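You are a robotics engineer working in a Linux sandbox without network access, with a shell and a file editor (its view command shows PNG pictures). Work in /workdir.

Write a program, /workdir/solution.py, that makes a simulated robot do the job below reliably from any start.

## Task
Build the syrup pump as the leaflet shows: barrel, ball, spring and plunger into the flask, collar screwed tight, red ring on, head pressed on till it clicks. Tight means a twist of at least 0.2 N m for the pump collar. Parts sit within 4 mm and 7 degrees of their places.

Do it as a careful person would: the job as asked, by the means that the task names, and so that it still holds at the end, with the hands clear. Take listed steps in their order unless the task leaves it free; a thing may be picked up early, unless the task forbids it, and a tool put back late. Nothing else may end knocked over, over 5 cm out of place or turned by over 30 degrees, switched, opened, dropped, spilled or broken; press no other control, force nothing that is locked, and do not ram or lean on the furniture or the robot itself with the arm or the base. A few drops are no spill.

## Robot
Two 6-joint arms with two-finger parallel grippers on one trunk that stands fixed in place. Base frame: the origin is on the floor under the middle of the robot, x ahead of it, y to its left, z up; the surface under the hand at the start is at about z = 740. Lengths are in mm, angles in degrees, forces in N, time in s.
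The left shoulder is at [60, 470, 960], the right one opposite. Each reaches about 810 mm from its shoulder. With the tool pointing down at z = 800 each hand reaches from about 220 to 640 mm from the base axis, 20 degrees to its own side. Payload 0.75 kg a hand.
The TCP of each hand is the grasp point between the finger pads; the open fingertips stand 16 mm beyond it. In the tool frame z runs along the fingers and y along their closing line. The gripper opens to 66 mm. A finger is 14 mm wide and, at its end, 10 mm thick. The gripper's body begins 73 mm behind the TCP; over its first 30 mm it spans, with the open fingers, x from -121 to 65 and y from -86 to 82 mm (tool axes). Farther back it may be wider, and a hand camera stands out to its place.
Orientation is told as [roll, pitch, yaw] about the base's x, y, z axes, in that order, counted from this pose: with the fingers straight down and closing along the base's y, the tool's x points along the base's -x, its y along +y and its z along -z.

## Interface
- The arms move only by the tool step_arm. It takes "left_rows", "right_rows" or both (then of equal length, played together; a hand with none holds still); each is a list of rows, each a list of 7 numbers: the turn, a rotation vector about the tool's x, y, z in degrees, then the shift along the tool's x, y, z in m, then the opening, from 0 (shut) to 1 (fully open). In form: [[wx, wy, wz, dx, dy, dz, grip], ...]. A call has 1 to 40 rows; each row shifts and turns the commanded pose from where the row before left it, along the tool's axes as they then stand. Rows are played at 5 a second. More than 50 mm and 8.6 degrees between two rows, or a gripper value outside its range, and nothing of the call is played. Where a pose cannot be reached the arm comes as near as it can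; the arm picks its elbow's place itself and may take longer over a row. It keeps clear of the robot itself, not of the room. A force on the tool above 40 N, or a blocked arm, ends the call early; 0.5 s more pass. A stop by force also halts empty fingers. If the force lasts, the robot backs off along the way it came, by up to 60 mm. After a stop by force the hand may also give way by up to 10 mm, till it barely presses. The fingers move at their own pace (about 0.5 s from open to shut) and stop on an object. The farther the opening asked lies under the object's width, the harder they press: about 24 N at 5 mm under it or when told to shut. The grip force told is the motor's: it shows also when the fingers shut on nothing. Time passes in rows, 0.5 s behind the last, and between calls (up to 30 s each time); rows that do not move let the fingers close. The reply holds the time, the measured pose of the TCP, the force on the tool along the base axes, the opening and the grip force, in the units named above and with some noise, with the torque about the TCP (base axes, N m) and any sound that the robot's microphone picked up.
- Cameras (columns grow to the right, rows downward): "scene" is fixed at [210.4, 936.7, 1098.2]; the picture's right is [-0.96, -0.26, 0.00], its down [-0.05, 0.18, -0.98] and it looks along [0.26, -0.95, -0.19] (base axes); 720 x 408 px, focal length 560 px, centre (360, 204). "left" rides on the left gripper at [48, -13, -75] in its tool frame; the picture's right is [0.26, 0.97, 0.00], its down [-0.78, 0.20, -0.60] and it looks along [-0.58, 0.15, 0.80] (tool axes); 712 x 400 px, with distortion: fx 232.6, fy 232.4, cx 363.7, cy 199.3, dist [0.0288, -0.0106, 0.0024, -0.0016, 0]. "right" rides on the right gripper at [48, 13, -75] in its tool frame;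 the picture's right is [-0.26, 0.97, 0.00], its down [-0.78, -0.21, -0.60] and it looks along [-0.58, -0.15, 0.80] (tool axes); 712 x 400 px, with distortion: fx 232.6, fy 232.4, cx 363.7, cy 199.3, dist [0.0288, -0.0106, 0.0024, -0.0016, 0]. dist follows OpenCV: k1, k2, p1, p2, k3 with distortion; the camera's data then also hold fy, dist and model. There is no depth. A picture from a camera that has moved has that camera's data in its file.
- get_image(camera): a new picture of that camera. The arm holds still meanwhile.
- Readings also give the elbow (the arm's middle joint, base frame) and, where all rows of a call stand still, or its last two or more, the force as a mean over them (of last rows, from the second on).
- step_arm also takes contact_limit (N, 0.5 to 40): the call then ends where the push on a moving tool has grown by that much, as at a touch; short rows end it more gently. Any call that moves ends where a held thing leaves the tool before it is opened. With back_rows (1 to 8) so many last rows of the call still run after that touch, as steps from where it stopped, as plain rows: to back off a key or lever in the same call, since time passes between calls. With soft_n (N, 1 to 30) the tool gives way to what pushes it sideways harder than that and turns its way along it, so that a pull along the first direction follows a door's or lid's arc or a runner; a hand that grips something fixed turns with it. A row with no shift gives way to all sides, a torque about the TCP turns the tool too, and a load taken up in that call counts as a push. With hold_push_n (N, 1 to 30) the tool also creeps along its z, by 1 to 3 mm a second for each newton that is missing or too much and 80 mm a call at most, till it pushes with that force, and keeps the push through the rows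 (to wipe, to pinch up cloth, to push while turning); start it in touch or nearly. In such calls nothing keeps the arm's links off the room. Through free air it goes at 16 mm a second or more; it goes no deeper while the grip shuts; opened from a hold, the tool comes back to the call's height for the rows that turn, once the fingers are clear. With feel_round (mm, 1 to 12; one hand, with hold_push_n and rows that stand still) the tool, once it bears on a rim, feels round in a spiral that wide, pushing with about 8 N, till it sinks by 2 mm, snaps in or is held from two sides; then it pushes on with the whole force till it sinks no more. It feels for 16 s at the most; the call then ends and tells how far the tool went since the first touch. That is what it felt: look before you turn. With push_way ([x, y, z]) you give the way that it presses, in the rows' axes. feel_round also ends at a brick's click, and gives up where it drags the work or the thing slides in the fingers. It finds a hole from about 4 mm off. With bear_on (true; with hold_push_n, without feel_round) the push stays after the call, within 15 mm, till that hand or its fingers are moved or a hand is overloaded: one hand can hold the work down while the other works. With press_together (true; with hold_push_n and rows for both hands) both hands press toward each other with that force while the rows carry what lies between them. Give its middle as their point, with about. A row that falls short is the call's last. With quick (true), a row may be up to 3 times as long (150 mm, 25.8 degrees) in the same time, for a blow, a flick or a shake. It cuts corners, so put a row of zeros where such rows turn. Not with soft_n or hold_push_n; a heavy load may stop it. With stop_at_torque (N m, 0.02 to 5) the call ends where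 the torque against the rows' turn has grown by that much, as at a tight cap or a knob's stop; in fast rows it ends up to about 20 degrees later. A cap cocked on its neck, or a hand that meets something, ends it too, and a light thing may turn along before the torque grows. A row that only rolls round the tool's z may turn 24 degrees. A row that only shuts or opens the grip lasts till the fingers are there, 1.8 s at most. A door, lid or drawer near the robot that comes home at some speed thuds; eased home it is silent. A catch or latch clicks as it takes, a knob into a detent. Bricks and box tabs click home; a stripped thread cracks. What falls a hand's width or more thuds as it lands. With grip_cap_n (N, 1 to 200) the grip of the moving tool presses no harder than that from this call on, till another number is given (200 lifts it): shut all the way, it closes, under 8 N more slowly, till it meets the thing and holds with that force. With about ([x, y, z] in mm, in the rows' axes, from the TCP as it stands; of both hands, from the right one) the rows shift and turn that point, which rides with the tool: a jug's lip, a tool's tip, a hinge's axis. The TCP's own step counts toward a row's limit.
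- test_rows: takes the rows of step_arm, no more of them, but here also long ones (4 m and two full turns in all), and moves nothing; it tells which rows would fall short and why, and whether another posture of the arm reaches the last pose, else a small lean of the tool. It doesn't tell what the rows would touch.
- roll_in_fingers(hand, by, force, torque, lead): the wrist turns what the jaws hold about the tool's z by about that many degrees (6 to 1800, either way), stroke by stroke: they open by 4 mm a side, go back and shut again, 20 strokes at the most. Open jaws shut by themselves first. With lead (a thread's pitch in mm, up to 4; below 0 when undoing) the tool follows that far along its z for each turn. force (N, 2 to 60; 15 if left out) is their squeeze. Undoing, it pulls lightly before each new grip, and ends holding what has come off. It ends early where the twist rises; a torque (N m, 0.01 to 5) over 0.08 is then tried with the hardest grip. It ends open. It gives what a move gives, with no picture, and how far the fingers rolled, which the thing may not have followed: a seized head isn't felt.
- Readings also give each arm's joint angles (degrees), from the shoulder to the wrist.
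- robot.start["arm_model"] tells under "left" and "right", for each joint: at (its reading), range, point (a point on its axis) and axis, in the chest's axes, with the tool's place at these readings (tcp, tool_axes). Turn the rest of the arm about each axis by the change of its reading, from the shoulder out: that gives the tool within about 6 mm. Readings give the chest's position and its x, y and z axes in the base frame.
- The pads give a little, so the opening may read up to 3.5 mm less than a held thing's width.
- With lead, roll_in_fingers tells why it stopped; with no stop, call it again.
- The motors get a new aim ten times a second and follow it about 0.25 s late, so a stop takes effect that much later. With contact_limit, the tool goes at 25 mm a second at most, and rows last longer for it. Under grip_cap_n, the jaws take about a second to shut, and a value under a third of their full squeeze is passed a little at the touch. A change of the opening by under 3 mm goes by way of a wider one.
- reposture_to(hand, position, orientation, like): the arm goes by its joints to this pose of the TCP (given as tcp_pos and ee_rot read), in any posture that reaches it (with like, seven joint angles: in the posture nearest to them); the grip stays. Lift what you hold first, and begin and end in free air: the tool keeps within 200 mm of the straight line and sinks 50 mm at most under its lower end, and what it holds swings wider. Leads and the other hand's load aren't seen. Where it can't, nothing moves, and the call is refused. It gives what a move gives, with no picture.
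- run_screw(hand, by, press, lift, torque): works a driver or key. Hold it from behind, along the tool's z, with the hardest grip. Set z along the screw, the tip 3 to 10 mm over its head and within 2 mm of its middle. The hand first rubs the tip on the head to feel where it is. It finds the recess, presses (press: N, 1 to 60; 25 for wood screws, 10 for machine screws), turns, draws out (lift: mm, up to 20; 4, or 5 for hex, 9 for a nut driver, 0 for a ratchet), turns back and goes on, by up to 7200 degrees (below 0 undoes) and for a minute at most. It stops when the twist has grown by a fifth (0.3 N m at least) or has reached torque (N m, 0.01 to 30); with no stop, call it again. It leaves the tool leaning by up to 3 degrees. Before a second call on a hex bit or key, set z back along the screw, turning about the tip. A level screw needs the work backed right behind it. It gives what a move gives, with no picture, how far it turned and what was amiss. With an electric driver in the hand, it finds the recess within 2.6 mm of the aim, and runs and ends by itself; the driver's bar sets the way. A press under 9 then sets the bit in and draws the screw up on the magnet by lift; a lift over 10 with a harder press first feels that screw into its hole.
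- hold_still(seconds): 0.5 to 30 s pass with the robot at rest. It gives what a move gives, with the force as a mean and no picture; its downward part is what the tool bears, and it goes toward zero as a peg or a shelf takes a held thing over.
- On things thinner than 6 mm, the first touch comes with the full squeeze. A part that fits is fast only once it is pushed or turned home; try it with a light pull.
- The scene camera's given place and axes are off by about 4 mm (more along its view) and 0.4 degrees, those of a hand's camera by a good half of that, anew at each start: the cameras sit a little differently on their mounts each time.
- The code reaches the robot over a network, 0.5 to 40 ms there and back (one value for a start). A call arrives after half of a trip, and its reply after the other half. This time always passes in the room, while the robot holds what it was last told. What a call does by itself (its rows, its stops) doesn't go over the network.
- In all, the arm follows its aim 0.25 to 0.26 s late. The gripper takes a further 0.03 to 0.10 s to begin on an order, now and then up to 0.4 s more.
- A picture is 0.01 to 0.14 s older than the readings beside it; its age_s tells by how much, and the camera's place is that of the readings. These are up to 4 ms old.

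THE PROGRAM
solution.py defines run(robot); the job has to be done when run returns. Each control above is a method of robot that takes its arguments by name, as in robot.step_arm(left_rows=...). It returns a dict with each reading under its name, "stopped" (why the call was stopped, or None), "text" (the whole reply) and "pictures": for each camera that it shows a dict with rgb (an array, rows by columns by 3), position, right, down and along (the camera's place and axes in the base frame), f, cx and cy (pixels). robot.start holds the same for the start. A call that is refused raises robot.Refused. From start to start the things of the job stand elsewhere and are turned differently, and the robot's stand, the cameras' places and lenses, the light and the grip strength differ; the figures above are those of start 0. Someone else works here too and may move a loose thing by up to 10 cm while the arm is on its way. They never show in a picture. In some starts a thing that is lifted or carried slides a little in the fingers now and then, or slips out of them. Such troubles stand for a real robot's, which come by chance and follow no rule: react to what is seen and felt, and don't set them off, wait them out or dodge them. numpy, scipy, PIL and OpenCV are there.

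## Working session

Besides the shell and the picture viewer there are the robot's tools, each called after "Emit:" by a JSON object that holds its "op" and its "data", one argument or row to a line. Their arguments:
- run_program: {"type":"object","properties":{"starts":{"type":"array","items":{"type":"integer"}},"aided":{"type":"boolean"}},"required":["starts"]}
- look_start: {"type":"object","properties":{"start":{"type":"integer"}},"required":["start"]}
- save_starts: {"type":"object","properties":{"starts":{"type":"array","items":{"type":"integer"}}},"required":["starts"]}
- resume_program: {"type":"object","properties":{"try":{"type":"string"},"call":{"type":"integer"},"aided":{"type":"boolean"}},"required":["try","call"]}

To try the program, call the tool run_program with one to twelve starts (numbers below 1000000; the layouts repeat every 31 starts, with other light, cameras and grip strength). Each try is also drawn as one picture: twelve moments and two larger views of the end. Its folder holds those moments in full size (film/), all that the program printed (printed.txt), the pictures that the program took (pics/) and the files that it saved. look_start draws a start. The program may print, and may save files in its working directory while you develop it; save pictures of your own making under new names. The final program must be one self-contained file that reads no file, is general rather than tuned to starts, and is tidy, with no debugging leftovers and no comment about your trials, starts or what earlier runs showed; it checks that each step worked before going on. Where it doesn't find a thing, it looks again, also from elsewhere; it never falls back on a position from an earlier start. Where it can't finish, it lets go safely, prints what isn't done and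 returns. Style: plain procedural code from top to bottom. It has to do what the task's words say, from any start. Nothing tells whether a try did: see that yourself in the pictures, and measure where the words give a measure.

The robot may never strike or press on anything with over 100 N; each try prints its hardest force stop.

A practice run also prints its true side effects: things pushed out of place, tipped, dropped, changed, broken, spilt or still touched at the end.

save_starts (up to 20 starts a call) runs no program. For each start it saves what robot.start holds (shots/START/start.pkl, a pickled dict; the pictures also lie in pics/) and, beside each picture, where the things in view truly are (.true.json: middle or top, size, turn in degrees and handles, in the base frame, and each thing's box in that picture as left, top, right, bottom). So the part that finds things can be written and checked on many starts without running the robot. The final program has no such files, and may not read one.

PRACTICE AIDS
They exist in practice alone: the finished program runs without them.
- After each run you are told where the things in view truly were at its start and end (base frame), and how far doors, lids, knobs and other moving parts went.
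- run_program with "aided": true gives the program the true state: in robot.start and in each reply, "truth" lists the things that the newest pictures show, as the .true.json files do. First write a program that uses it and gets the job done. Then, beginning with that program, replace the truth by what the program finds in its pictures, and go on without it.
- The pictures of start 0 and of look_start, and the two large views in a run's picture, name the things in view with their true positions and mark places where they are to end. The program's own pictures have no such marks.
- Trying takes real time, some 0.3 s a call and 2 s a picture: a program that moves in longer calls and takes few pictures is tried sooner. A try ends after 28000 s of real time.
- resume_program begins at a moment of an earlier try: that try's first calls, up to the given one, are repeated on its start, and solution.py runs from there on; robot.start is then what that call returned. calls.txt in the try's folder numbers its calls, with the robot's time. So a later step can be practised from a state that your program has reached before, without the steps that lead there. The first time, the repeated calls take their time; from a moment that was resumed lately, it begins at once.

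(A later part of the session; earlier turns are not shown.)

```bash
cd /workdir && cat src/80_build.py dev_wrap.py; cat tmp/plan.py
```

```text
# ---------------------------------------------------------------- building the pump

ORDER = ("barrel", "ball", "spring", "plunger", "collar", "ring", "head")
PITCH = 4.0

# The narrow passes on a part's way down: the height on the part that leads, and the height on the pump that it meets.
PASSES = {"barrel": ((0, 150), (64, 150)), "ball": (), "spring": ((0, 153),), "plunger": ((0, 153),),
          "collar": ((17, None), (0, 153)), "ring": ((0, None),), "head": ((0, None),)}
PROBES = np.vstack([np.zeros((2, 3)), 1.8 * circle(3)])


def centre_line(height):
    """The point at this height on the line that the next part has to follow."""
    point = on_pump(height)[0]
    if "plunger" not in STATE["built"]:
        return point
    foot, axes = STATE["things"]["plunger"]
    return foot + axes[:, 2] * (point[2] - foot[2]) / axes[2, 2]


def put_on(name, plan):
    """Lowers the part in the left hand into or onto the pump, and lets go of it there."""
    arm = STATE["left"]
    _, in_hand, angle, _ = plan
    hold_as("left", in_hand)
    park("right")
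    look_at_pump(tool_for(on_pump(ENTRY[name] + 18, angle), in_hand))
    end = let_go_height(name, arm["in_hand"], arm["pinch"][1])
    if end is None or reachable("left", tool_for(on_pump(ENTRY[name] + 12, angle), arm["in_hand"])) is None:
        raise Trouble(f"the {name} has shifted in the fingers")
    aside = PROBES[STATE["probes"]]

    def lower(height, lead, step, offset=0.0):
        """Brings the part's lower end to this height, with the point lead above it on the centre line."""
        tool = tool_for((centre_line(height + lead) + offset - lead * UP, about_z(angle)), arm["in_hand"])
        move_straight("left", tool, step)
        return tool

    def is_blocked(height):
        return chain(tool_pose("left"), arm["in_hand"])[0][2] > on_pump(height)[0][2] + 3.6

    travel("left", joints_for("left", *tool_for((centre_line(ENTRY[name] + 14), about_z(angle)), arm["in_hand"])))
    blocked = False
    for lead, height in PASSES[name]:
        height = (height or STATE["things"]["plunger"][0][2] + HEIGHT["plunger"] - on_pump(0)[0][2]) - lead
        settle("left", lower(height + 3.5, lead, 3, aside), carry(arm["in_hand"], (0, 0, lead)), 0.6)
        lower(max(height - 8, end), lead, 1.5, aside)
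        blocked = is_blocked(max(height - 8, end))
        if blocked:
            break
    if not blocked:
        if name == "ball":
            settle("left", lower(end + 2, 6, 3), middle_of(name, arm["in_hand"]), 0.8)
        lower(end, 0, 2.5)
        blocked = is_blocked(end)
    if not blocked:
        sight_load("left", [look("left")])
    if blocked or is_blocked(end + 1.5) or not grips("left", arm["pinch"][1]):
        STATE["probes"] += 1
        raise Trouble(f"the {name} did not go on")
    STATE["unchecked"] = [name]
    held = chain(tool_pose("left"), arm["in_hand"])
    let_go("left", on_pump(end, bearing(held[1][:, 0])) if name in ("collar", "head") else on_pump(SEAT[name]))


def is_on(name):
    """Looks whether the part that was let go over the pump has got where it should. If not, notes where it is."""
    things, seat = STATE["things"], on_pump(SEAT[name])
    set_grip("left", FULL_OPEN)
    seen, pose = name in ("ball", "spring") and is_in_bore(name), seat
    if not seen and name != "ball":
        seen, pose = sight_on_pump(name, look_at_pump(moved(tool_pose("left"), 5 * UP)))
        seat = on_pump(SEAT[name])
    STATE["unchecked"] = []
    if not seen:
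        lose_sight_of(name, seat[0])
        return False
    high = pose[0][2] - seat[0][2]
    if -4 < high < {"collar": 12, "head": 8}.get(name, 3.5) and np.linalg.norm((pose[0] - seat[0])[:2]) < 4 \
            and angle_between(pose[1][:, 2], UP) < 7:
        things[name] = on_pump(SEAT[name] + high * (name in ("collar", "head")), bearing(pose[1][:, 0]))
        return True
    things[name] = pose
    return False


def add_part(name):
    """Gets the part onto the pump, starting over from wherever a mishap leaves it."""
    detour = 6.0
    for _ in range(24):
        try:
            hand = next((hand for hand in HANDS if STATE[hand]["holds"]), None)
            plan = hand == "left" and STATE["probes"] < len(PROBES) \
                and way_onto_pump(name, STATE[hand]["in_hand"], STATE[hand]["pinch"][1], 2)
            if plan:
                put_on(name, plan)
            elif hand:
                put_down(hand)
                detour += 6
            elif STATE["unchecked"]:
                if is_on(name):
                    STATE["built"].append(name)
                    if name in ("ball", "spring"):
                        del STATE["things"][name]
                    return
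                print(f"the {name} is not in its place")
            elif name in STATE["things"]:
                STATE["probes"] = 0
                take(name, detour)
            else:
                search(name)
        except Trouble as trouble:
            print(trouble)
            regain()
    raise Hopeless(f"the {name} could not be put on")


def plan_stroke(name, wanted):
    """The best stroke that turns a part on the pump toward the angle wanted: the tool's first pose and the angle."""
    pose, way = STATE["things"][name], 1 if wanted > 0 else -1
    pinched, steps = pose[0] + {"collar": 14, "head": 22}[name] * UP, int(np.ceil(abs(wanted) / 10))
    strokes = []
    for lean in (0, 7, -7, 14, -14, 24, -24):
        frames = [about_z(way * angle) @ about_y(180 - lean) for angle in range(0, 360, 10)]
        tools = [(pinched - 9 * axes[:, 2], axes) for axes in frames]
        postures = [reachable("left", tool, 3) for tool in tools] * 2
        for first in range(36):
            if postures[first] is None or name == "head" and abs(frames[first][:, 1] @ pose[1][:, 0]) > 0.6:
                continue
            last = first
            while last - first < steps and postures[last + 1] is not None and abs(postures[last + 1] - postures[last]).max() < 30:
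                last += 1
            cost = 10 * (1 - (last - first) / max(steps, 1)) + abs(lean) / 5 + posture_cost(postures[first]) / 3
            strokes.append((cost, tools[first], postures[first:last + 1]))
    for _, tool, path in cheapest_first(strokes)[:30]:
        if is_clear("left", path[::3], FULL_OPEN, standing_solids(), None, 2, 2) \
                and way_out("left", tool, FULL_OPEN, standing_solids())[0] > 2:
            return tool, way * min(abs(wanted), 10 * (len(path) - 1))
    raise Trouble(f"the {name} is out of reach for turning")


def sight_for_turning(name, wanted):
    """Looks at the part on the pump from where the hand will grip it. Returns how high it is above its seat."""
    tool = plan_stroke(name, wanted)[0]
    park("right")
    set_grip("left", FULL_OPEN)
    STATE["built"].remove(name)
    STATE["unchecked"] = [name]
    try:
        seen, pose = sight_on_pump(name, look_at_pump(moved(tool, way_out("left", tool, FULL_OPEN, standing_solids())[1])))
    finally:
        STATE["built"].append(name)
        STATE["unchecked"] = []
    if not seen:
        raise Trouble(f"the {name} is not to be seen on the pump")
    STATE["things"][name] = middle_of(name, pose) - HEIGHT[name] / 2 * UP, about_z(bearing(pose[1][:, 0]))
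    return STATE["things"][name][0][2] - on_pump(SEAT[name])[0][2]


def grip_for_turning(name, tool):
    reach_in("left", tool, FULL_OPEN)
    set_grip("left", 0)
    if not grips("left", PINCHES[name][0][1]):
        set_grip("left", FULL_OPEN)
        raise Trouble(f"the fingers missed the {name}")


def release():
    play("left", [bearing_down("left", STATE["left"]["q"], 0)])
    set_grip("left", FULL_OPEN)
    back_off("left")


def turn_on_pump(name, wanted):
    """Grips a part on the pump and turns it toward the angle wanted. Returns whether it got there in this stroke."""
    tool, angle = plan_stroke(name, wanted)
    grip_for_turning(name, tool)
    tool, pose = tool_pose("left"), STATE["things"][name]
    path = [spun(tool, pose[0], a) for a in np.linspace(0, angle, int(abs(angle) / 6) + 2)[1:]]
    if follow("left", [joints_for("left", *tool) for tool in path]):
        raise Trouble(f"the hand was stopped while it turned the {name}")
    STATE["things"][name] = spun(pose, pose[0], angle)
    return angle == wanted


def screw_stroke(press, idle):
    """Turns the collar on by one stroke. Returns the twist that it took beyond the idle torque at the hardest."""
    tool, span = plan_stroke("collar", -330)
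    grip_for_turning("collar", tool)
    tool = np.r_[tool[0][:2], tool_pose("left")[0][2]], tool[1]
    angle, twists = 0, [0.0] * 4
    while angle >= span and twists[-1] < 0.36 and min(twists[-3:]) < 0.28 and min(twists[-6:]) < 0.14:
        pose = moved(spun(tool, STATE["things"]["collar"][0], angle), PITCH * angle / 360 * UP)
        if play("left", [bearing_down("left", joints_for("left", *pose), press)] * (1 if angle else 2)):
            raise Trouble("the hand was stopped while it turned the collar")
        torque = STATE["reply"]["left_torque"][2]
        if angle and len(idle) < 25:
            idle.append(torque)
        twists.append(torque - np.median(idle) if len(idle) > 5 else 0)
        angle -= 3 if twists[-1] > 0.09 else 10
    release()
    return max(twists)


def tighten():
    """Screws the collar down till it is on its seat and has taken a firm twist."""
    idle, twist, press = [], 0.0, 6.0
    for _ in range(24):
        try:
            high = sight_for_turning("collar", -330)
            if twist > 0.26 and high < 2.5:
                return
            if twist > 0.26:
                print("the collar binds above its seat")
                turn_on_pump("collar", 120)
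                release()
                twist = 0.0
            else:
                press = min(press + 3 * (twist > 0.12), 15)
                twist = screw_stroke(press, idle)
        except Trouble as trouble:
            print(trouble)
            regain()
    raise Hopeless("the collar could not be screwed tight")


def press_home():
    """Presses the gripped head down, harder and harder, till it clicks."""
    tool = tool_pose("left")
    for force in range(4, 23, 3):
        here = np.r_[tool[0][:2], tool_pose("left")[0][2]], tool[1]
        if play("left", [bearing_down("left", joints_for("left", *here), force)] * 2):
            raise Trouble("the hand was stopped while it pressed the head")
        if STATE["reply"].get("heard"):
            play("left", [bearing_down("left", STATE["left"]["q"], force)] * 2)
            return True
    return False


def finish_head():
    """Turns the spout over the label and presses the head on till it clicks."""
    presses, clicked, STATE["label"] = 0, False, None
    for _ in range(12):
        try:
            if STATE["label"] is None:
                STATE["label"] = find_label()
            high = sight_for_turning("head", wrap(STATE["label"] - bearing(STATE["things"]["head"][1][:, 0])))
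            off = wrap(STATE["label"] - bearing(STATE["things"]["head"][1][:, 0]))
            if abs(off) < 3.5 and high < 2 and (clicked or presses > 1):
                return
            if turn_on_pump("head", off) and not (clicked and high < 2):
                clicked, presses = press_home() or clicked, presses + 1
            release()
        except Trouble as trouble:
            print(trouble)
            regain()
    raise Hopeless("the head could not be pressed home with its spout over the label")


def stand_down():
    """Sets down what is still held and takes both hands clear."""
    for hand in HANDS:
        for _ in range(3):
            try:
                if STATE[hand]["holds"]:
                    put_down(hand)
                travel(hand, REST)
                break
            except Trouble as trouble:
                print(trouble)
                regain()


def run(robot):
    begin(robot)
    done = []
    try:
        first_look()
        for name in ORDER:
            add_part(name)
            if name == "collar":
                tighten()
            if name == "head":
                finish_head()
            done.append(name)
            print(f"the {name} is in place")
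    except (Trouble, Hopeless, robot.Refused) as trouble:
        print(f"Not done: {', '.join(name for name in ORDER if name not in done)}, because {trouble}")
        regain()
    stand_down()

# ---- development only
import pickle as _pickle, traceback as _tb, time as _time, copy as _copy
class _Rec:
    def __init__(s,r): s.r=r; s.start=r.start; s.Refused=r.Refused; s.log=[]; s.n=0; s.t=0; s._put('start',{},r.start)
    def _put(s,name,kw,rep):
        s.t=rep.get('time',s.t)
        d={k:v for k,v in rep.items() if k!='pictures'}; d['pictures']={c:{k:v for k,v in p.items() if k!='rgb'} for c,p in (rep.get('pictures') or {}).items()}
        s.log.append(dict(n=s.n,name=name,kw=kw,rep=d,cal={h:{k:np.copy(v) for k,v in STATE[h].items() if k in('offsets','flex','mount','command','q','width')} for h in HANDS if h in STATE}))
        if rep.get('heard') or rep.get('stopped'): _say('!!',name,rep.get('heard'),rep.get('stopped'))
    def __getattr__(s,name):
        def f(**kw):
            s.n+=1; rep=getattr(s.r,name)(**kw); s._put(name,kw,rep); return rep
        return f
NOTES=[]; SNAPS=[]; _R=[]
def _say(*a):
    if _R: print(f'[{_R[0].n} {_R[0].t:.0f}s]',*a)
def truth(name):
    for e in _R[0].log[::-1]:
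        for t in e['rep'].get('truth') or []:
            if name==t['name'].split()[-1]: return t
def _tr(name):
    t,f=truth(name),truth('flask')
    if not t or not f: return ''
    d=np.array(t['centre'],float)-f['centre']+[0,0,75]
    if name=='head': d-=19.5*heading(t['yaw']-90)
    return f"<true d{d[:2]} low {d[2]-HEIGHT[name]/2:.1f} tilt {t['tilt']} relyaw {wrap(t['yaw']-f['yaw']):.0f}>"
def _inh(h,n):
    t=truth(n)
    if not t: return ''
    P=chain(tool_pose(h),STATE[h]['in_hand']); c=carry(P,[19.5*(n=='head'),0,HEIGHT[n]/2])
    return f"<err {(c-t['centre']).round(1)} tilt {angle_between(P[1][:,2],UP):.0f}/{t['tilt']}>"
def _snap(tag):
    s={k:_copy.deepcopy(v) for k,v in STATE.items() if k not in('robot','reply','left','right')}
    for h in HANDS: s[h]={k:_copy.deepcopy(v) for k,v in STATE[h].items() if k!='first picture'}
    SNAPS.append((_R[0].n,tag,s))
def _note(tag,views,solids):
    for v in views: NOTES.append((tag,v.get('n'),v['pose'],solids))
def _hook(name,before=None,after=None):
    f=globals()[name]
    def g(*a,**k):
        c=before(*a,**k) if before else None
        r=f(*a,**k)
        if after: after(r,c,*a,**k)
        return r
    globals()[name]=g
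def _p(name,pose): return f"{middle_of(name,pose)} ax{pose[1][:,2]}"
def _hooks():
    T=lambda: STATE['things']
    _hook('look',None,lambda r,c,h: r.update(n=_R[0].n))
    _hook('first_look',None,lambda r,c: _say('found',{n:middle_of(n,p).round().tolist() for n,p in T().items()}))
    _hook('add_part',lambda n:(_snap('add '+n),_say('== add',n)))
    _hook('tighten',lambda:(_snap('tighten'),_say('== tighten')))
    _hook('finish_head',lambda:(_snap('finish'),_say('== finish head')))
    _hook('search',lambda n:(_snap('search '+n),_say('search',n)),lambda r,c,n:_say('  ->',_p(n,T()[n])))
    _hook('take',lambda n,d:_snap('take '+n),lambda r,c,n,d:_say('took',n,[(h,STATE[h]['width'],STATE['reply'][h+'_gripper_force']) for h in HANDS if STATE[h]['holds']]))
    _hook('choose_grip',None,lambda g,c,n,p,d,like=None: like and _say('grip',g and f"{g['hand']} cost {g['cost']:.1f} gap {g['gap']:.1f} pinch {g['pinch']} tilt {angle_between(g['tool'][1][:,2],-UP):.0f}"))
    _hook('sight_part',lambda n,V:(_snap('sight '+n),T()[n])[1],lambda r,c,n,V:(_note('part '+n,V,solids_of(n,r)),_say('sight',n,'moved',middle_of(n,r)-middle_of(n,c),'ax',r[1][:,2],'like %.2f'%likeness(n,r,V,standing_solids(but=(n,))))))
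    def ld(r,c,h,V):
        a=STATE[h]; n=a['holds']; _say('load',n,'like %.2f'%r,'d',carry(a['in_hand'],(0,0,a['pinch'][0]))-carry(c,(0,0,a['pinch'][0])),'lean %.1f>%.1f'%(lean_of(c),lean_of(a['in_hand'])),'y %.1f'%np.degrees(a['in_hand'][1][1,2]),'w',a['width'],_inh(h,n))
        _note('load '+n,V[-1:],solids_of(n,chain(true_pose(h,V[-1]['q']),a['in_hand'])))
    _hook('sight_load',lambda h,V:STATE[h]['in_hand'],ld)
    _hook('sight_pump',lambda V:(_snap('pump'),T()['flask'][0])[1],lambda r,c,V:(_note('pump',V,pump_solids()),_say('pump',r,'d',T()['flask'][0]-c,'like %.2f'%best_shift(V,pump_solids(but=('flask',)) or pump_solids(),np.zeros((1,3)),1.2,[s for n in STATE['unchecked']+['flask']*bool(STATE['built']) for s in solids_of(n,T()[n])])[0],T()['plunger'][1][:,2] if 'plunger' in STATE['built'] else '')))
    _hook('sight_on_pump',None,lambda r,c,n,V:(_note('on '+n,V,solids_of(n,r[1])),_say('on pump',n,r[0],'at',r[1][0]-T()['flask'][0],'tilt %.1f'%angle_between(r[1][1][:,2],UP),'yaw %.1f'%bearing(r[1][1][:,0]),'like %.2f'%likeness(n,r[1],V,standing_solids(but=(n,))),_tr(n))))
    _hook('shows_in_bore',None,lambda r,c,n,v:(_note('bore '+n,[v],solids_of('barrel',T()['barrel'])),_say('in bore',n,r,_tr(n))))
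    _hook('choose_shove',None,lambda r,c,n,d:_say('SHOVE',n,r[0],r[2],'tilt %.0f'%angle_between(r[1][1][:,2],-UP)))
    _hook('put_on',lambda n,p:(_snap('put '+n),_say('put on',n,'lean %.0f'%lean_of(p[1]),'angle',p[2],'end',p[3])))
    _hook('put_down',lambda h:(_snap('down'),_say('put down',h)))
    _hook('let_go',lambda h,p:_say('let go',STATE[h]['holds'],'held at',middle_of(STATE[h]['holds'],chain(tool_pose(h),STATE[h]['in_hand']))-middle_of(STATE[h]['holds'],p),'F',STATE['reply'][h+'_ft_force']))
    _hook('settle',None,lambda r,c,*a,**k: (np.hypot(*r[:2])>1.3 or abs(r[2])>3) and _say('settle left',r))
    _hook('screw_stroke',lambda *a:_R[0].n,lambda r,c,*a:_say('stroke twist',r,'tq',' '.join('%d'%round(100*e['rep']['left_torque'][2]) for e in _R[0].log[c:] if 'left_rows' in e['kw'] and e['kw']['left_rows'][0][6]==0),'grip',max(e['rep'].get('left_gripper_force',0) for e in _R[0].log[c:])))
    _hook('find_label',None,lambda r,c:_say('label',r,'true',truth('flask') and wrap(truth('flask')['yaw']-90)))
    _hook('press_home',None,lambda r,c:_say('pressed',r,STATE['reply']['left_ft_force']))
    _hook('regain',lambda:_say('regain'))
_run=run
def run(robot):
    np.set_printoptions(precision=2,suppress=True,linewidth=200)
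    r=_Rec(robot); _R[:]=[r]; NOTES.clear(); SNAPS.clear(); t=_time.process_time()
    if not globals().get('_HOOKED'): _hooks(); globals()['_HOOKED']=True
    try: (globals().get('_resume') or _run)(r)
    except Exception: print(_tb.format_exc())
    finally:
        _say('END cpu %.0f'%(_time.process_time()-t))
        _pickle.dump(dict(log=r.log,notes=NOTES,snaps=SNAPS),open('log.pkl','wb'))
from devlib import *
import time
def setup(st):
    reset(); d=pickle.load(open(f'/workdir/tmp/ds/{st}.pkl','rb'))
    for h in HANDS: STATE[h].update({k:d[h][k] for k in('offsets','flex','mount')}); STATE[h].update(q=PARK.copy(),width=66.)
    STATE['board']=d['board']; R,things,L=pickle.load(open(f'/workdir/tmp/ds/found{st}.pkl','rb')); STATE['leaflet']=L
    STATE['things']={n:(on_floor(n,p) if n!='flask' else p) for n,p in things.items()}
if __name__=='__main__':
  for st in eval(sys.argv[1]):
    setup(st); s=f'L{st%31:02d} '; t0=time.time(); T=STATE['things']
    for n in ORDER:
        t=time.time(); detour=6; s+=f'| {n[:3]} '
        for k in range(4):
            g=choose_grip(n,T[n],detour)
            if g is None:
                try: h,tool,sh=choose_shove(n,detour); s+=f'SHOVE{h[0]}{sh[:2].round()}t{angle_between(tool[1][:,2],-UP):.0f} '; T[n]=moved(T[n],sh); continue
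                except Trouble: s+='NONE '; break
            h=g['hand']; ih=relative(g['tool'],T[n]); plan=h=='left' and way_onto_pump(n,ih,g['pinch'][1],2)
            s+=f"{h[0]}c{g['cost']:.0f}g{g['gap']:.0f}{'!' if g['gap']<1.5 else ''} "
            if plan: s+=f'l{lean_of(plan[1]):.0f} '; break
            del T[n]; STATE[h].update(holds=n,in_hand=ih,pinch=g['pinch'])
            try: T[n]=choose_place(h)[0]
            except Trouble as e: s+='NOPLACE '; STATE[h]['holds']=None; break
            STATE[h]['holds']=None; detour+=6; s+='' if abs(T[n][1][2,2]-1)<.05 or n=='barrel' else f'{T[n][1][2].round(1)}'
        T[n]=on_pump(SEAT[n]+8*(n=='collar')); STATE['built'].append(n)
        if n in('ball','spring'): del T[n]
        if n=='collar':
            try: s+=f"S{plan_stroke('collar',-330)[1]} "
            except Trouble: s+='NOSTROKE '
        if time.time()-t>6: s+=f'({time.time()-t:.0f}s)'
    print(s,f'{time.time()-t0:.0f}s',flush=True)
```

```bash
cd /workdir && sleep 20; cat tmp/o1.txt; ps aux | grep plan.py | head -3; cat build.sh; cat tmp/why.py; ls runs | tail -5
```

```text
L00 | bar lc5g15 l99 | bal lc2g30 l-12 | spr rc6g30 lc1g16 l-5 (9s)| plu lc6g30 l-35 | col rc6g30 lc2g16 l10 S-320 | rin lc3g30 l-10 | hea SHOVEr[26. 15.]t14 rc14g11 lc1g30 l-10 (25s) 47s
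L18 | bar lc5g20 l106 | bal rc8g14 lc1g30 l0 | spr lc5g28 l-25 | plu lc7g30 l-40 | col rc6g16 lc0g30 l0 S-310 | rin lc1g15 l0 | hea rc15g30 [ 0.  0. -1.]rc21g30 [ 0.  0. -1.]rc27g30 [ 0.  0. -1.]rc33g30 [ 0.  0. -1.](49s) 66s
L23 | bar NONE (13s)| bal rc8g12 lc1g26 l0 | spr lc6g19 l-30 | plu rc7g30 lc0g30 l0 | col lc4g15 l-20 S-310 | rin lc1g19 l0 | hea rc9g8 lc0g28 l0  26s
agent     6381  0.0  0.0   4320  2608 ?        S    13:29   0:00 grep plan.py
#!/bin/bash
# build.sh [extra files...] : development build
cat src/*.py "$@" dev_wrap.py > solution.py
python3 -m py_compile solution.py
import sys; sys.path.insert(0,'/workdir/tmp')
from plan import *
from collections import Counter
def prep(st,n):
    setup(st); T=STATE['things']
    for m in ORDER[:ORDER.index(n)]:
        T[m]=on_pump(SEAT[m]); STATE['built'].append(m)
        if m in('ball','spring'): del T[m]
    return T
def why(hand,name,pose,tool,width,opening):
    others,own=standing_solids(but=(name,)),solids_of(name,pose); g=[]
    for lift,apart in((0,opening),(0,width),(12,opening),(24,opening),(40,opening)):
        q=reachable(hand,moved(tool,lift*UP),-1)
        if q is None: return 'reach',0
        a,b=arm_gaps(hand,q,apart,others); points,radii=arm_points(hand,q,apart); c=(floor_distance(points)-radii)[2*len(FINGER_POINTS):].min(); d=gap_to(own,points,radii,4)
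        if b<1: return 'table',b
        if a<-2: return 'things',a
        if c<3: return 'body',c
        if d<min((apart-width)/2-1,3): return f'own{lift}{"o" if apart>width else "c"}',d
        g.append(a)
    return 'ok',min(g)
if __name__=='__main__':
  for st,n in eval(sys.argv[1]):
    T=prep(st,n); print('L',st%31,n)
    for h in HANDS:
        for p in PINCHES[n]:
            O=grip_options(h,n,T[n],p); R=[why(h,n,T[n],t,p[1],p[1]+9) for c,t in O]
            on=[cost_onward(h,n,relative(t,T[n]),p[1],6) for (c,t),r in zip(O,R) if r[0]=='ok'][:400:3]
            print(' ',h,p,len(O),{k:(v,round(float(max(r[1] for r in R if r[0]==k)),1)) for k,v in Counter(r[0] for r in R).items()},'onward',min(on,default=None))
025_start59
025_start60
025_start61
026_start15
026_start2
```

```bash
cd /workdir && ./build.sh && (nohup ./py tmp/plan.py 'range(31,62)' > tmp/o_all.txt 2>&1 &)
```

```text
(no output)
```

Emit:
{"op": "run_program", "data": {
  "starts": [1,2,3,4,5,6,7,8,9,10,11,13],
  "aided": true
}}

```text
start 1: the simulator could not run this start; take another

start 2: the program did not end by itself; ended at 65 s after 50 calls; force stops 0; side effects: none; picture: runs/027_start2/film.png
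truly, at the start (base frame, mm): syrup flask middle [313.0, 289.0, 815.0], turned 31.0 degrees; pump barrel middle [413.0, -77.0, 760.0], turned -123.0 degrees; valve ball middle [287.0, -178.0, 754.0], turned -26.0 degrees; pump spring middle [446.0, 2.0, 763.0], turned -44.0 degrees; pump plunger middle [483.0, -61.0, 785.0], turned -95.0 degrees; portion ring middle [261.0, 175.0, 746.0], turned 98.0 degrees; pump collar middle [521.0, -152.0, 758.0], turned -108.0 degrees; pump head middle [327.0, 144.0, 754.0], turned -34.0 degrees; pump parts board middle [378.0, -58.0, 766.0], turned -95.0 degrees; pump leaflet middle [585.0, 363.0, 873.0], turned -96.0 degrees
truly, at the end (base frame, mm): syrup flask middle [313.0, 289.0, 815.0], turned 31.0 degrees; pump barrel middle [413.0, -77.0, 760.0], turned -123.0 degrees; valve ball middle [287.0, -178.0, 754.0], turned -26.0 degrees; pump spring middle [446.0, 2.0, 763.0], turned -44.0 degrees; pump plunger middle [483.0, -61.0, 785.0], turned -95.0 degrees; portion ring middle [261.0, 175.0, 746.0], turned 98.0 degrees; pump collar middle [521.0, -152.0, 758.0], turned -108.0 degrees; pump head middle [327.0, 144.0, 754.0], turned -34.0 degrees; pump leaflet middle [585.0, 363.0, 873.0], turned -96.0 degrees; pump parts board middle [378.0, -58.0, 766.0], turned -95.0 degrees

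start 3: the simulator could not run this start; take another

start 4: the simulator could not run this start; take another

start 5: the program did not end by itself; ended at 66 s after 50 calls; force stops 0; side effects: none; picture: runs/027_start5/film.png
truly, at the start (base frame, mm): syrup flask middle [381.0, 149.0, 815.0], turned -102.0 degrees; pump barrel middle [461.0, 7.0, 760.0], turned 21.0 degrees; valve ball middle [301.0, -45.0, 754.0], turned 72.0 degrees; pump spring middle [380.0, -258.0, 755.0], turned 99.0 degrees; pump plunger middle [530.0, -80.0, 785.0], turned -90.0 degrees; portion ring middle [480.0, 194.0, 746.0], turned 78.0 degrees; pump collar middle [471.0, -170.0, 758.0], turned 141.0 degrees; pump head middle [566.0, -251.0, 754.0], turned -54.0 degrees; pump parts board middle [425.0, -85.0, 766.0], turned -90.0 degrees
truly, at the end (base frame, mm): syrup flask middle [381.0, 149.0, 815.0], turned -102.0 degrees; pump barrel middle [461.0, 7.0, 760.0], turned 21.0 degrees; valve ball middle [301.0, -45.0, 754.0], turned 72.0 degrees; pump spring middle [380.0, -258.0, 755.0], turned 99.0 degrees; pump plunger middle [530.0, -80.0, 785.0], turned -90.0 degrees; portion ring middle [480.0, 194.0, 746.0], turned 78.0 degrees; pump collar middle [471.0, -170.0, 758.0], turned 141.0 degrees; pump head middle [566.0, -251.0, 754.0], turned -54.0 degrees; pump parts board middle [425.0, -85.0, 766.0], turned -90.0 degrees

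start 6: the simulator could not run this start; take another

start 7: the simulator could not run this start; take another

start 8: the simulator could not run this start; take another

start 9: the simulator could not run this start; take another

start 10: the simulator could not run this start; take another

start 11: the simulator could not run this start; take another

start 13: the simulator could not run this start; take another
```

```bash
cd /workdir; ls runs | tail -14; ls runs/027_start2; cat runs/027_start2/printed.txt; tail -5 runs/027_start2/calls.txt; cat tmp/o_all.txt; free -m; df -h /workdir /tmp
```

```text
026_start15
026_start2
027_start1
027_start10
027_start11
027_start13
027_start2
027_start3
027_start4
027_start5
027_start6
027_start7
027_start8
027_start9
calls.txt
film
film.png
pics
printed.txt
solution.py
46 61.3 s step_arm
47 61.3 s get_image
48 62.5 s step_arm
49 62.5 s get_image
50 64.9 s step_arm
L00 | bar lc5g15 l99 | bal lc2g30 l-12 | spr rc6g30 lc1g16 l-5 | plu lc6g30 l-35 | col rc6g30 lc2g16 l10 S-320 | rin lc3g30 l-10 | hea SHOVEr[26. 15.]t14 rc14g11 lc1g30 l-10 (15s) 26s
L01 | bar rc9g11 lc2g25 l86 | bal rc8g16 lc2g30 l0 | spr rc6g30 lc0g30 l0 | plu rc6g30 lc0g30 l0 | col lc2g19 l-5 S-310 | rin lc1g19 l-0 | hea rc6g30 lc0g30 l0  13s
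L02 | bar lc3g12 l71 | bal lc7g19 l0 | spr lc2g23 l-10 | plu lc4g30 l-30 | col rc7g16 lc0g30 l0 S-320 | rin lc4g13 l20 | hea lc0g22 l0  7s
L03 | bar lc15g26 lc3g18 l86 | bal rc7g30 lc1g30 l0 | spr lc4g19 l-25 | plu rc10g30 lc0g30 l0 | col lc1g30 l-5 S-310 | rin lc5g30 l-20 | hea lc6g30 l-35  10s
L04 | bar rc6g30 lc1g17 l86 | bal rc9g11 lc3g30 l0 | spr rc11g15 [-1.  0.  0.]lc7g15 l80 | plu rc6g29 lc0g24 l0 | col rc7g30 lc0g16 l0 S-310 | rin lc2g28 l0 | hea rc6g30 lc1g29 l0  17s
L05 | bar lc9g4 l101 | bal lc2g22 l0 | spr rc6g30 lc0g30 l0 | plu lc7g30 l-40 | col rc6g25 lc0g30 l0 S-320 | rin lc2g19 l-0 | hea rc7g30 lc0g30 l0  11s
L06 | bar lc5g6 l81 | bal lc3g19 l0 | spr rc7g15 lc1g30 l-5 | plu lc7g30 l-40 | col rc6g21 lc1g30 l-5 S-320 | rin lc4g30 l-17 | hea rc6g14 lc1g30 l-10  11s
L07 | bar rc12g13 lc2g30 l71 | bal lc4g12 l0 | spr rc13g17 [-1.  0.  0.]lc5g19 l90 | plu lc4g30 l-30 | col lc4g15 l-20 S-310 | rin lc1g21 l0 | hea lc0g30 l0  13s
L08 | bar rc6g30 lc1g20 l86 | bal lc3g15 l0 | spr lc3g14 l-15 | plu lc4g30 l-30 | col rc6g30 lc0g27 l0 S-320 | rin lc1g30 l0 | hea lc2g30 l-15  7s
L09 | bar rc11g14 lc1g30 l86 | bal rc8g30 lc1g18 l0 | spr rc6g28 lc0g19 l0 | plu rc7g30 lc0g29 l0 | col rc8g30 lc0g25 l0 S-310 | rin lc6g8 l5 | hea rc11g19 lc0g24 l0  18s
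L10 | bar lc6g11 l106 | bal lc3g18 l0 | spr rc12g12 [-1.  0.  0.]lc5g30 l90 (6s)| plu lc5g30 l-30 | col rc8g30 lc0g30 l0 S-310 | rin lc1g15 l0 | hea lc1g30 l-10  13s
L11 | bar lc6g14 l93 | bal rc7g19 lc1g30 l0 | spr lc2g30 l-15 | plu rc7g30 lc0g30 l0 | col lc3g30 l-20 S-320 | rin lc2g16 l0 | hea rc10g23 lc1g30 l-5  10s
L12 | bar lc6g28 l102 | bal lc6g24 l0 | spr lc4g15 l-25 | plu lc4g30 l-30 | col rc7g30 lc0g17 l0 S-310 | rin lc1g20 l0 | hea lc0g30 l-0  9s
L13 | bar lc1g23 l87 | bal lc6g23 l0 | spr lc3g30 l-20 | plu lc5g30 l-30 | col rc6g17 lc0g30 l0 S-310 | rin lc2g13 l5 | hea rc6g30 lc0g30 l0  13s
L14 | bar rc15g30 lc2g27 l71 (13s)| bal lc7g13 l0 (9s)| spr rc10g30 [-1.  0.  0.]lc6g14 l85 (34s)| plu lc5g30 l-30 (11s)| col lc0g16 l0 S-310 (1976s)| rin lc1g30 l0 (7s)| hea rc6g30 lc0g27 l0 (35s) 2085s
L15 | bar lc2g30 l77 (14s)| bal lc1g30 l0 (6s)| spr lc5g18 l-25 (24s)| plu lc5g30 l-30 (17s)| col rc6g29 lc0g27 l0 S-320 (23s)| rin lc1g17 l0 (6s)| hea rc15g22 lc0g30 l0 (33s) 124s
L16 | bar rc7g30 lc2g16 l81 (18s)| bal lc5g30 l0 | spr rc6g16 lc0g26 l0 (43s)| plu rc6g30 lc0g30 l0 (27s)| col rc6g16 lc0g25 l0 S-320 (19s)| rin lc3g19 l-10 | hea lc2g30 l-15 (6s) 121s
L17 | bar rc6g30 lc1g30 l86 (14s)| bal lc1g14 l0 | spr rc10g30 [-1.  0.  0.]lc5g25 l90 (27s)| plu lc5g30 l-30 | col lc0g16 l0 S-320 | rin lc1g23 l0 | hea lc5g14 l-25  52s
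               total        used        free      shared  buff/cache   available
Mem:            3987         359        3685          13         132        3628
Swap:              0           0           0
Filesystem      Size  Used Avail Use% Mounted on
/dev/vda        252G  2.9G   79G   4% /
/dev/vda        252G  2.9G   79G   4% /
```

```bash
cd /workdir && dmesg 2>/dev/null | tail -5; for s in 1 3 5 13; do echo $s; ls -la runs/027_start$s; tail -3 runs/027_start$s/calls.txt; done; ps aux --sort=-rss | head -5; cat devlib.py; cat py; cat /sys/fs/cgroup/memory.max /sys/fs/cgroup/memory.events 2>/dev/null
```

```text
1
total 128
drwxr-xr-x  4 agent agent   4096 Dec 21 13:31 .
drwxr-xr-x 75 agent agent   4096 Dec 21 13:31 ..
drwxr-xr-x  2 agent agent   4096 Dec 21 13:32 .link
drwxr-xr-x  2 agent agent   4096 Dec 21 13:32 pics
-rw-r--r--  1 agent agent      0 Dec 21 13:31 printed.txt
-rw-r--r--  1 agent agent 111878 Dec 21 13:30 solution.py
3
total 132
drwxr-xr-x  4 agent agent   4096 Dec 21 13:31 .
drwxr-xr-x 75 agent agent   4096 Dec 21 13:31 ..
drwxr-xr-x  2 agent agent   4096 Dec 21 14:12 .link
drwxr-xr-x  2 agent agent   4096 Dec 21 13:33 pics
-rw-r--r--  1 agent agent    294 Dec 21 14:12 printed.txt
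-rw-r--r--  1 agent agent 111878 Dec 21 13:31 solution.py
5
total 1216
drwxr-xr-x  4 agent agent    4096 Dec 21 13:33 .
drwxr-xr-x 75 agent agent    4096 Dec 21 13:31 ..
-rw-r--r--  1 agent agent     972 Jan  1  1970 calls.txt
drwxr-xr-x  2 agent agent    4096 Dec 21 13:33 film
-rw-r--r--  1 agent agent 1107199 Jan  1  1970 film.png
drwxr-xr-x  2 agent agent    4096 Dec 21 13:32 pics
-rw-r--r--  1 agent agent       0 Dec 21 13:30 printed.txt
-rw-r--r--  1 agent agent  111878 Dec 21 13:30 solution.py
48 63.1 s step_arm
49 63.1 s get_image
50 65.6 s step_arm
13
total 132
drwxr-xr-x  4 agent agent   4096 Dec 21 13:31 .
drwxr-xr-x 75 agent agent   4096 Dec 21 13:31 ..
drwxr-xr-x  2 agent agent   4096 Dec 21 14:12 .link
drwxr-xr-x  2 agent agent   4096 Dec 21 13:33 pics
-rw-r--r--  1 agent agent    299 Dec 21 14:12 printed.txt
-rw-r--r--  1 agent agent 111878 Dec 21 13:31 solution.py
USER       PID %CPU %MEM    VSZ   RSS TTY      STAT START   TIME COMMAND
root         1  0.5  0.3  68496 13856 ?        S<Ll 08:37   1:48 /process_api --firecracker-init --addr 0.0.0.0:2024 --max-ws-buffer-size 32768 --block-local-connections --log-vsock-port 5002 --control-vsock-port 5001 --listen-vsock-port 2024 --tcp-readiness-only --auth-required
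agent    31281  0.0  0.1   7112  4224 ?        R    14:13   0:00 ps aux --sort=-rss
import glob, pickle, os, sys
for _f in sorted(glob.glob('/workdir/src/*.py')): exec(compile(open(_f).read(),_f,'exec'))
np.set_printoptions(precision=2,suppress=True,linewidth=200)
def load(run):
    d=pickle.load(open(f'/workdir/runs/{run}/log.pkl','rb'))
    fs=sorted((int(os.path.basename(f).split('_')[0]),f) for f in glob.glob(f'/workdir/runs/{run}/pics/*.png')); first=fs[0][0] if len(fs)==sum(len(e['rep']['pictures']) for e in d['log']) and d['log'][0]['rep']['pictures'] else -1
    it=iter([f for n,f in fs if n!=first])
    for e in d['log']:
        e['files']={h:(f'/workdir/runs/{run}/pics/{first:03d}_{h}.png' if e['n']==0 else next(it)) for h in e['rep']['pictures']}
    return d['log'],d['notes']
def getpic(run,e,h):
    p=dict(e['rep']['pictures'][h]); p['rgb']=cv2.imread(e['files'][h])[...,::-1].copy(); return p
def reset():
    STATE.clear(); STATE.update({'things':{},'built':[],'ruled_out':[],'unchecked':[],'last place':{},'leaflet':None,'board':np.zeros(3)})
    for h in HANDS: STATE[h]={"offsets": np.zeros(6), "flex": np.zeros(6), "mount": np.zeros(6), "grip": 66.0,"holds":None,"lost":False}
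def views_of(run,only=None,cal=False):
    L,_=load(run); reset(); out=[]
    for e in L:
        if 'left_tcp_pos' in e['rep']: take_reply(e['rep'])
        for h in e['rep']['pictures']:
            if h in HANDS and (only is None or e['n'] in only):
                if cal and e['cal']:
                    for g in HANDS: STATE[g].update({k:e['cal'][g][k] for k in('offsets','flex','mount')})
                v=make_view(h,getpic(run,e,h)); v['n']=e['n']; out.append(v)
    return out
def truths(run):
    T={}
    for e in load(run)[0]:
        for t in e['rep'].get('truth') or []: T[t['name'].split()[-1]]=t
    return T
def show(ims,cols,path='/workdir/tmp/a.png',gamma=.75):
    ims=[np.dstack([i]*3) if i.ndim==2 else i for i in ims]; H=max(i.shape[0] for i in ims); W=max(i.shape[1] for i in ims)
    ims=[np.pad(i,((0,H-i.shape[0]),(0,W-i.shape[1]),(0,0))) for i in ims]
    while len(ims)%cols: ims.append(np.zeros_like(ims[0]))
    a=np.vstack([np.hstack(ims[k:k+cols]) for k in range(0,len(ims),cols)])
    cv2.imwrite(path,(255*(np.clip(a,0,255)/255.)**gamma).astype(np.uint8)[...,::-1])
def calibrated(run):
    V=views_of(run,only=range(50))
    for h in HANDS: calibrate_mount(h,[v for v in V if v['hand']==h and v['width']>20])
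    V=V[2:]
    for v in V: v['pose']=camera_pose(v['hand'],v['q'])
    m=calibrate_joints(V); return V,m
def overlay(v,solids,size=None,zoom=None,blockers=(),centre=None,out=400,text=''):
    pts,_=edges_seen(v,solids,blockers); allp=project(v,surface_points(solids,8))
    u=np.round((allp.min(0)+allp.max(0))/2 if centre is None else project(v,centre)); s=int(size or min(np.ptp(allp,axis=0).max()*1.2+14,400)); z=out/s
    im=cv2.warpAffine(whitened(v)*200,np.array([[z,0,out/2-z*u[0]],[0,z,out/2-z*u[1]]]),(out,out),flags=cv2.INTER_CUBIC)
    for q in project(v,pts): cv2.circle(im,tuple(np.round(((q-u)*z+out/2)*8).astype(int).tolist()),6,(0,255,0),-1,shift=3)
    im=im[::-1,::-1].copy(); cv2.putText(im,f"{v.get('n','')} {text}",(3,14),0,.5,(255,255,0),1); return im
def run_of(st): return os.path.basename(sorted(glob.glob(f'/workdir/runs/*_start{st}'))[-1])
def x_pose(t,B=None,b=None):
    name=t['name'].split()[-1]; c=np.array(t['centre'],float); d=0
    if b is not None:
        d=B[2]-wrap(b['yaw']+90); c=np.r_[B[:2],0]+about_z(d)@(c-[*b['centre'][:2],0])
    if name=='leaflet': return np.r_[c[:2],740]-101*heading(t['yaw']+90+d),about_z(t['yaw']+90+d)
    R=about_z(t['yaw']-90+d)@about_y(t['tilt'] if name!='ball' else 0)
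    return c-R@[19.5*(name=='head'),0,HEIGHT[name]/2],R
def survey_data(st):
    """calibrated survey views and true poses in the believed frame"""
    f=f'/workdir/tmp/ds/{st}.pkl'; run=os.path.basename(sorted(glob.glob(f'/workdir/runs/*_start{st}'))[0])
    if not os.path.exists(f):
        V,m=calibrated(run); os.makedirs('/workdir/tmp/ds',exist_ok=True)
        pickle.dump({k:v for k,v in STATE.items() if k!='reply'},open(f,'wb'))
    V=views_of(run,only=range(50))[2:]; STATE.update(pickle.load(open(f,'rb'))); [STATE[h].update(holds=None,lost=False) for h in HANDS]
    for v in V: v['pose']=camera_pose(v['hand'],v['q'])
    T=truths(run); STATE['things']={}
    return V,{n:x_pose(T[n],STATE['board'],T['board']) for n in T if n in SHAPES or n=='leaflet'}
#!/bin/bash
rm -f /workdir/tmp/a.png
cd /workdir; OMP_NUM_THREADS=1 OPENBLAS_NUM_THREADS=1 PYTHONPATH=$PYTHONPATH:/workdir exec python3 "$@"tail: cannot open 'runs/027_start1/calls.txt' for reading: No such file or directory
tail: cannot open 'runs/027_start3/calls.txt' for reading: No such file or directory
tail: cannot open 'runs/027_start13/calls.txt' for reading: No such file or directory
```

```bash
cd /workdir && cat runs/027_start3/printed.txt; echo; cat runs/027_start13/printed.txt; ls tmp/*.py | tr '\n' ' '; pkill -f plan.py; cat tmp/o_all.txt | tail -8
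```

```text
[50 65s] found {'flask': [415.0, 280.0, 815.0], 'ring': [537.0, 26.0, 755.0], 'ball': [560.0, -233.0, 746.0], 'collar': [436.0, 20.0, 758.0], 'head': [592.0, 9.0, 763.0], 'barrel': [623.0, 76.0, 756.0], 'plunger': [582.0, -77.0, 785.0], 'spring': [305.0, -139.0, 755.0]}
[50 65s] == add barrel

[50 66s] found {'flask': [352.0, 198.0, 815.0], 'ring': [438.0, 147.0, 747.0], 'ball': [388.0, -115.0, 754.0], 'collar': [333.0, -164.0, 758.0], 'head': [542.0, -225.0, 755.0], 'barrel': [511.0, 94.0, 752.0], 'plunger': [486.0, -70.0, 785.0], 'spring': [464.0, -15.0, 763.0]}
[50 66s] == add barrel
tmp/calls.py tmp/cover.py tmp/crops.py tmp/d0.py tmp/d1.py tmp/d2.py tmp/d3.py tmp/d4.py tmp/d5.py tmp/e1.py tmp/ed.py tmp/f1.py tmp/f2.py tmp/f3.py tmp/f4.py tmp/f5.py tmp/f6.py tmp/f7.py tmp/fing.py tmp/fing2.py tmp/fing3.py tmp/fit1.py tmp/fit2.py tmp/fit3.py tmp/fit4.py tmp/fric.py tmp/hand.py tmp/lag.py tmp/lag2.py tmp/lag3.py tmp/lag4.py tmp/lay.py tmp/leaf.py tmp/notes.py tmp/pick.py tmp/plan.py tmp/plan_survey.py tmp/prof.py tmp/sp.py tmp/sp2.py tmp/sp3.py tmp/sp4.py tmp/stand.py tmp/t.py tmp/t1.py tmp/t2.py tmp/t3.py tmp/top.py tmp/undef.py tmp/why.py L11 | bar lc6g14 l93 | bal rc7g19 lc1g30 l0 | spr lc2g30 l-15 | plu rc7g30 lc0g30 l0 | col lc3g30 l-20 S-320 | rin lc2g16 l0 | hea rc10g23 lc1g30 l-5  10s
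L12 | bar lc6g28 l102 | bal lc6g24 l0 | spr lc4g15 l-25 | plu lc4g30 l-30 | col rc7g30 lc0g17 l0 S-310 | rin lc1g20 l0 | hea lc0g30 l-0  9s
L13 | bar lc1g23 l87 | bal lc6g23 l0 | spr lc3g30 l-20 | plu lc5g30 l-30 | col rc6g17 lc0g30 l0 S-310 | rin lc2g13 l5 | hea rc6g30 lc0g30 l0  13s
L14 | bar rc15g30 lc2g27 l71 (13s)| bal lc7g13 l0 (9s)| spr rc10g30 [-1.  0.  0.]lc6g14 l85 (34s)| plu lc5g30 l-30 (11s)| col lc0g16 l0 S-310 (1976s)| rin lc1g30 l0 (7s)| hea rc6g30 lc0g27 l0 (35s) 2085s
L15 | bar lc2g30 l77 (14s)| bal lc1g30 l0 (6s)| spr lc5g18 l-25 (24s)| plu lc5g30 l-30 (17s)| col rc6g29 lc0g27 l0 S-320 (23s)| rin lc1g17 l0 (6s)| hea rc15g22 lc0g30 l0 (33s) 124s
L16 | bar rc7g30 lc2g16 l81 (18s)| bal lc5g30 l0 | spr rc6g16 lc0g26 l0 (43s)| plu rc6g30 lc0g30 l0 (27s)| col rc6g16 lc0g25 l0 S-320 (19s)| rin lc3g19 l-10 | hea lc2g30 l-15 (6s) 121s
L17 | bar rc6g30 lc1g30 l86 (14s)| bal lc1g14 l0 | spr rc10g30 [-1.  0.  0.]lc5g25 l90 (27s)| plu lc5g30 l-30 | col lc0g16 l0 S-320 | rin lc1g23 l0 | hea lc5g14 l-25  52s
L18 | bar lc5g20 l106 | bal rc8g14 lc1g30 l0 | spr lc5g28 l-25 | plu lc7g30 l-40 | col rc6g16 lc0g30 l0 S-310 | rin lc1g15 l0 | hea rc15g30 [ 0.  0. -1.]rc21g30 [ 0.  0. -1.]rc27g30 [ 0.  0. -1.]rc33g30 [ 0.  0. -1.](32s) 41s
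```

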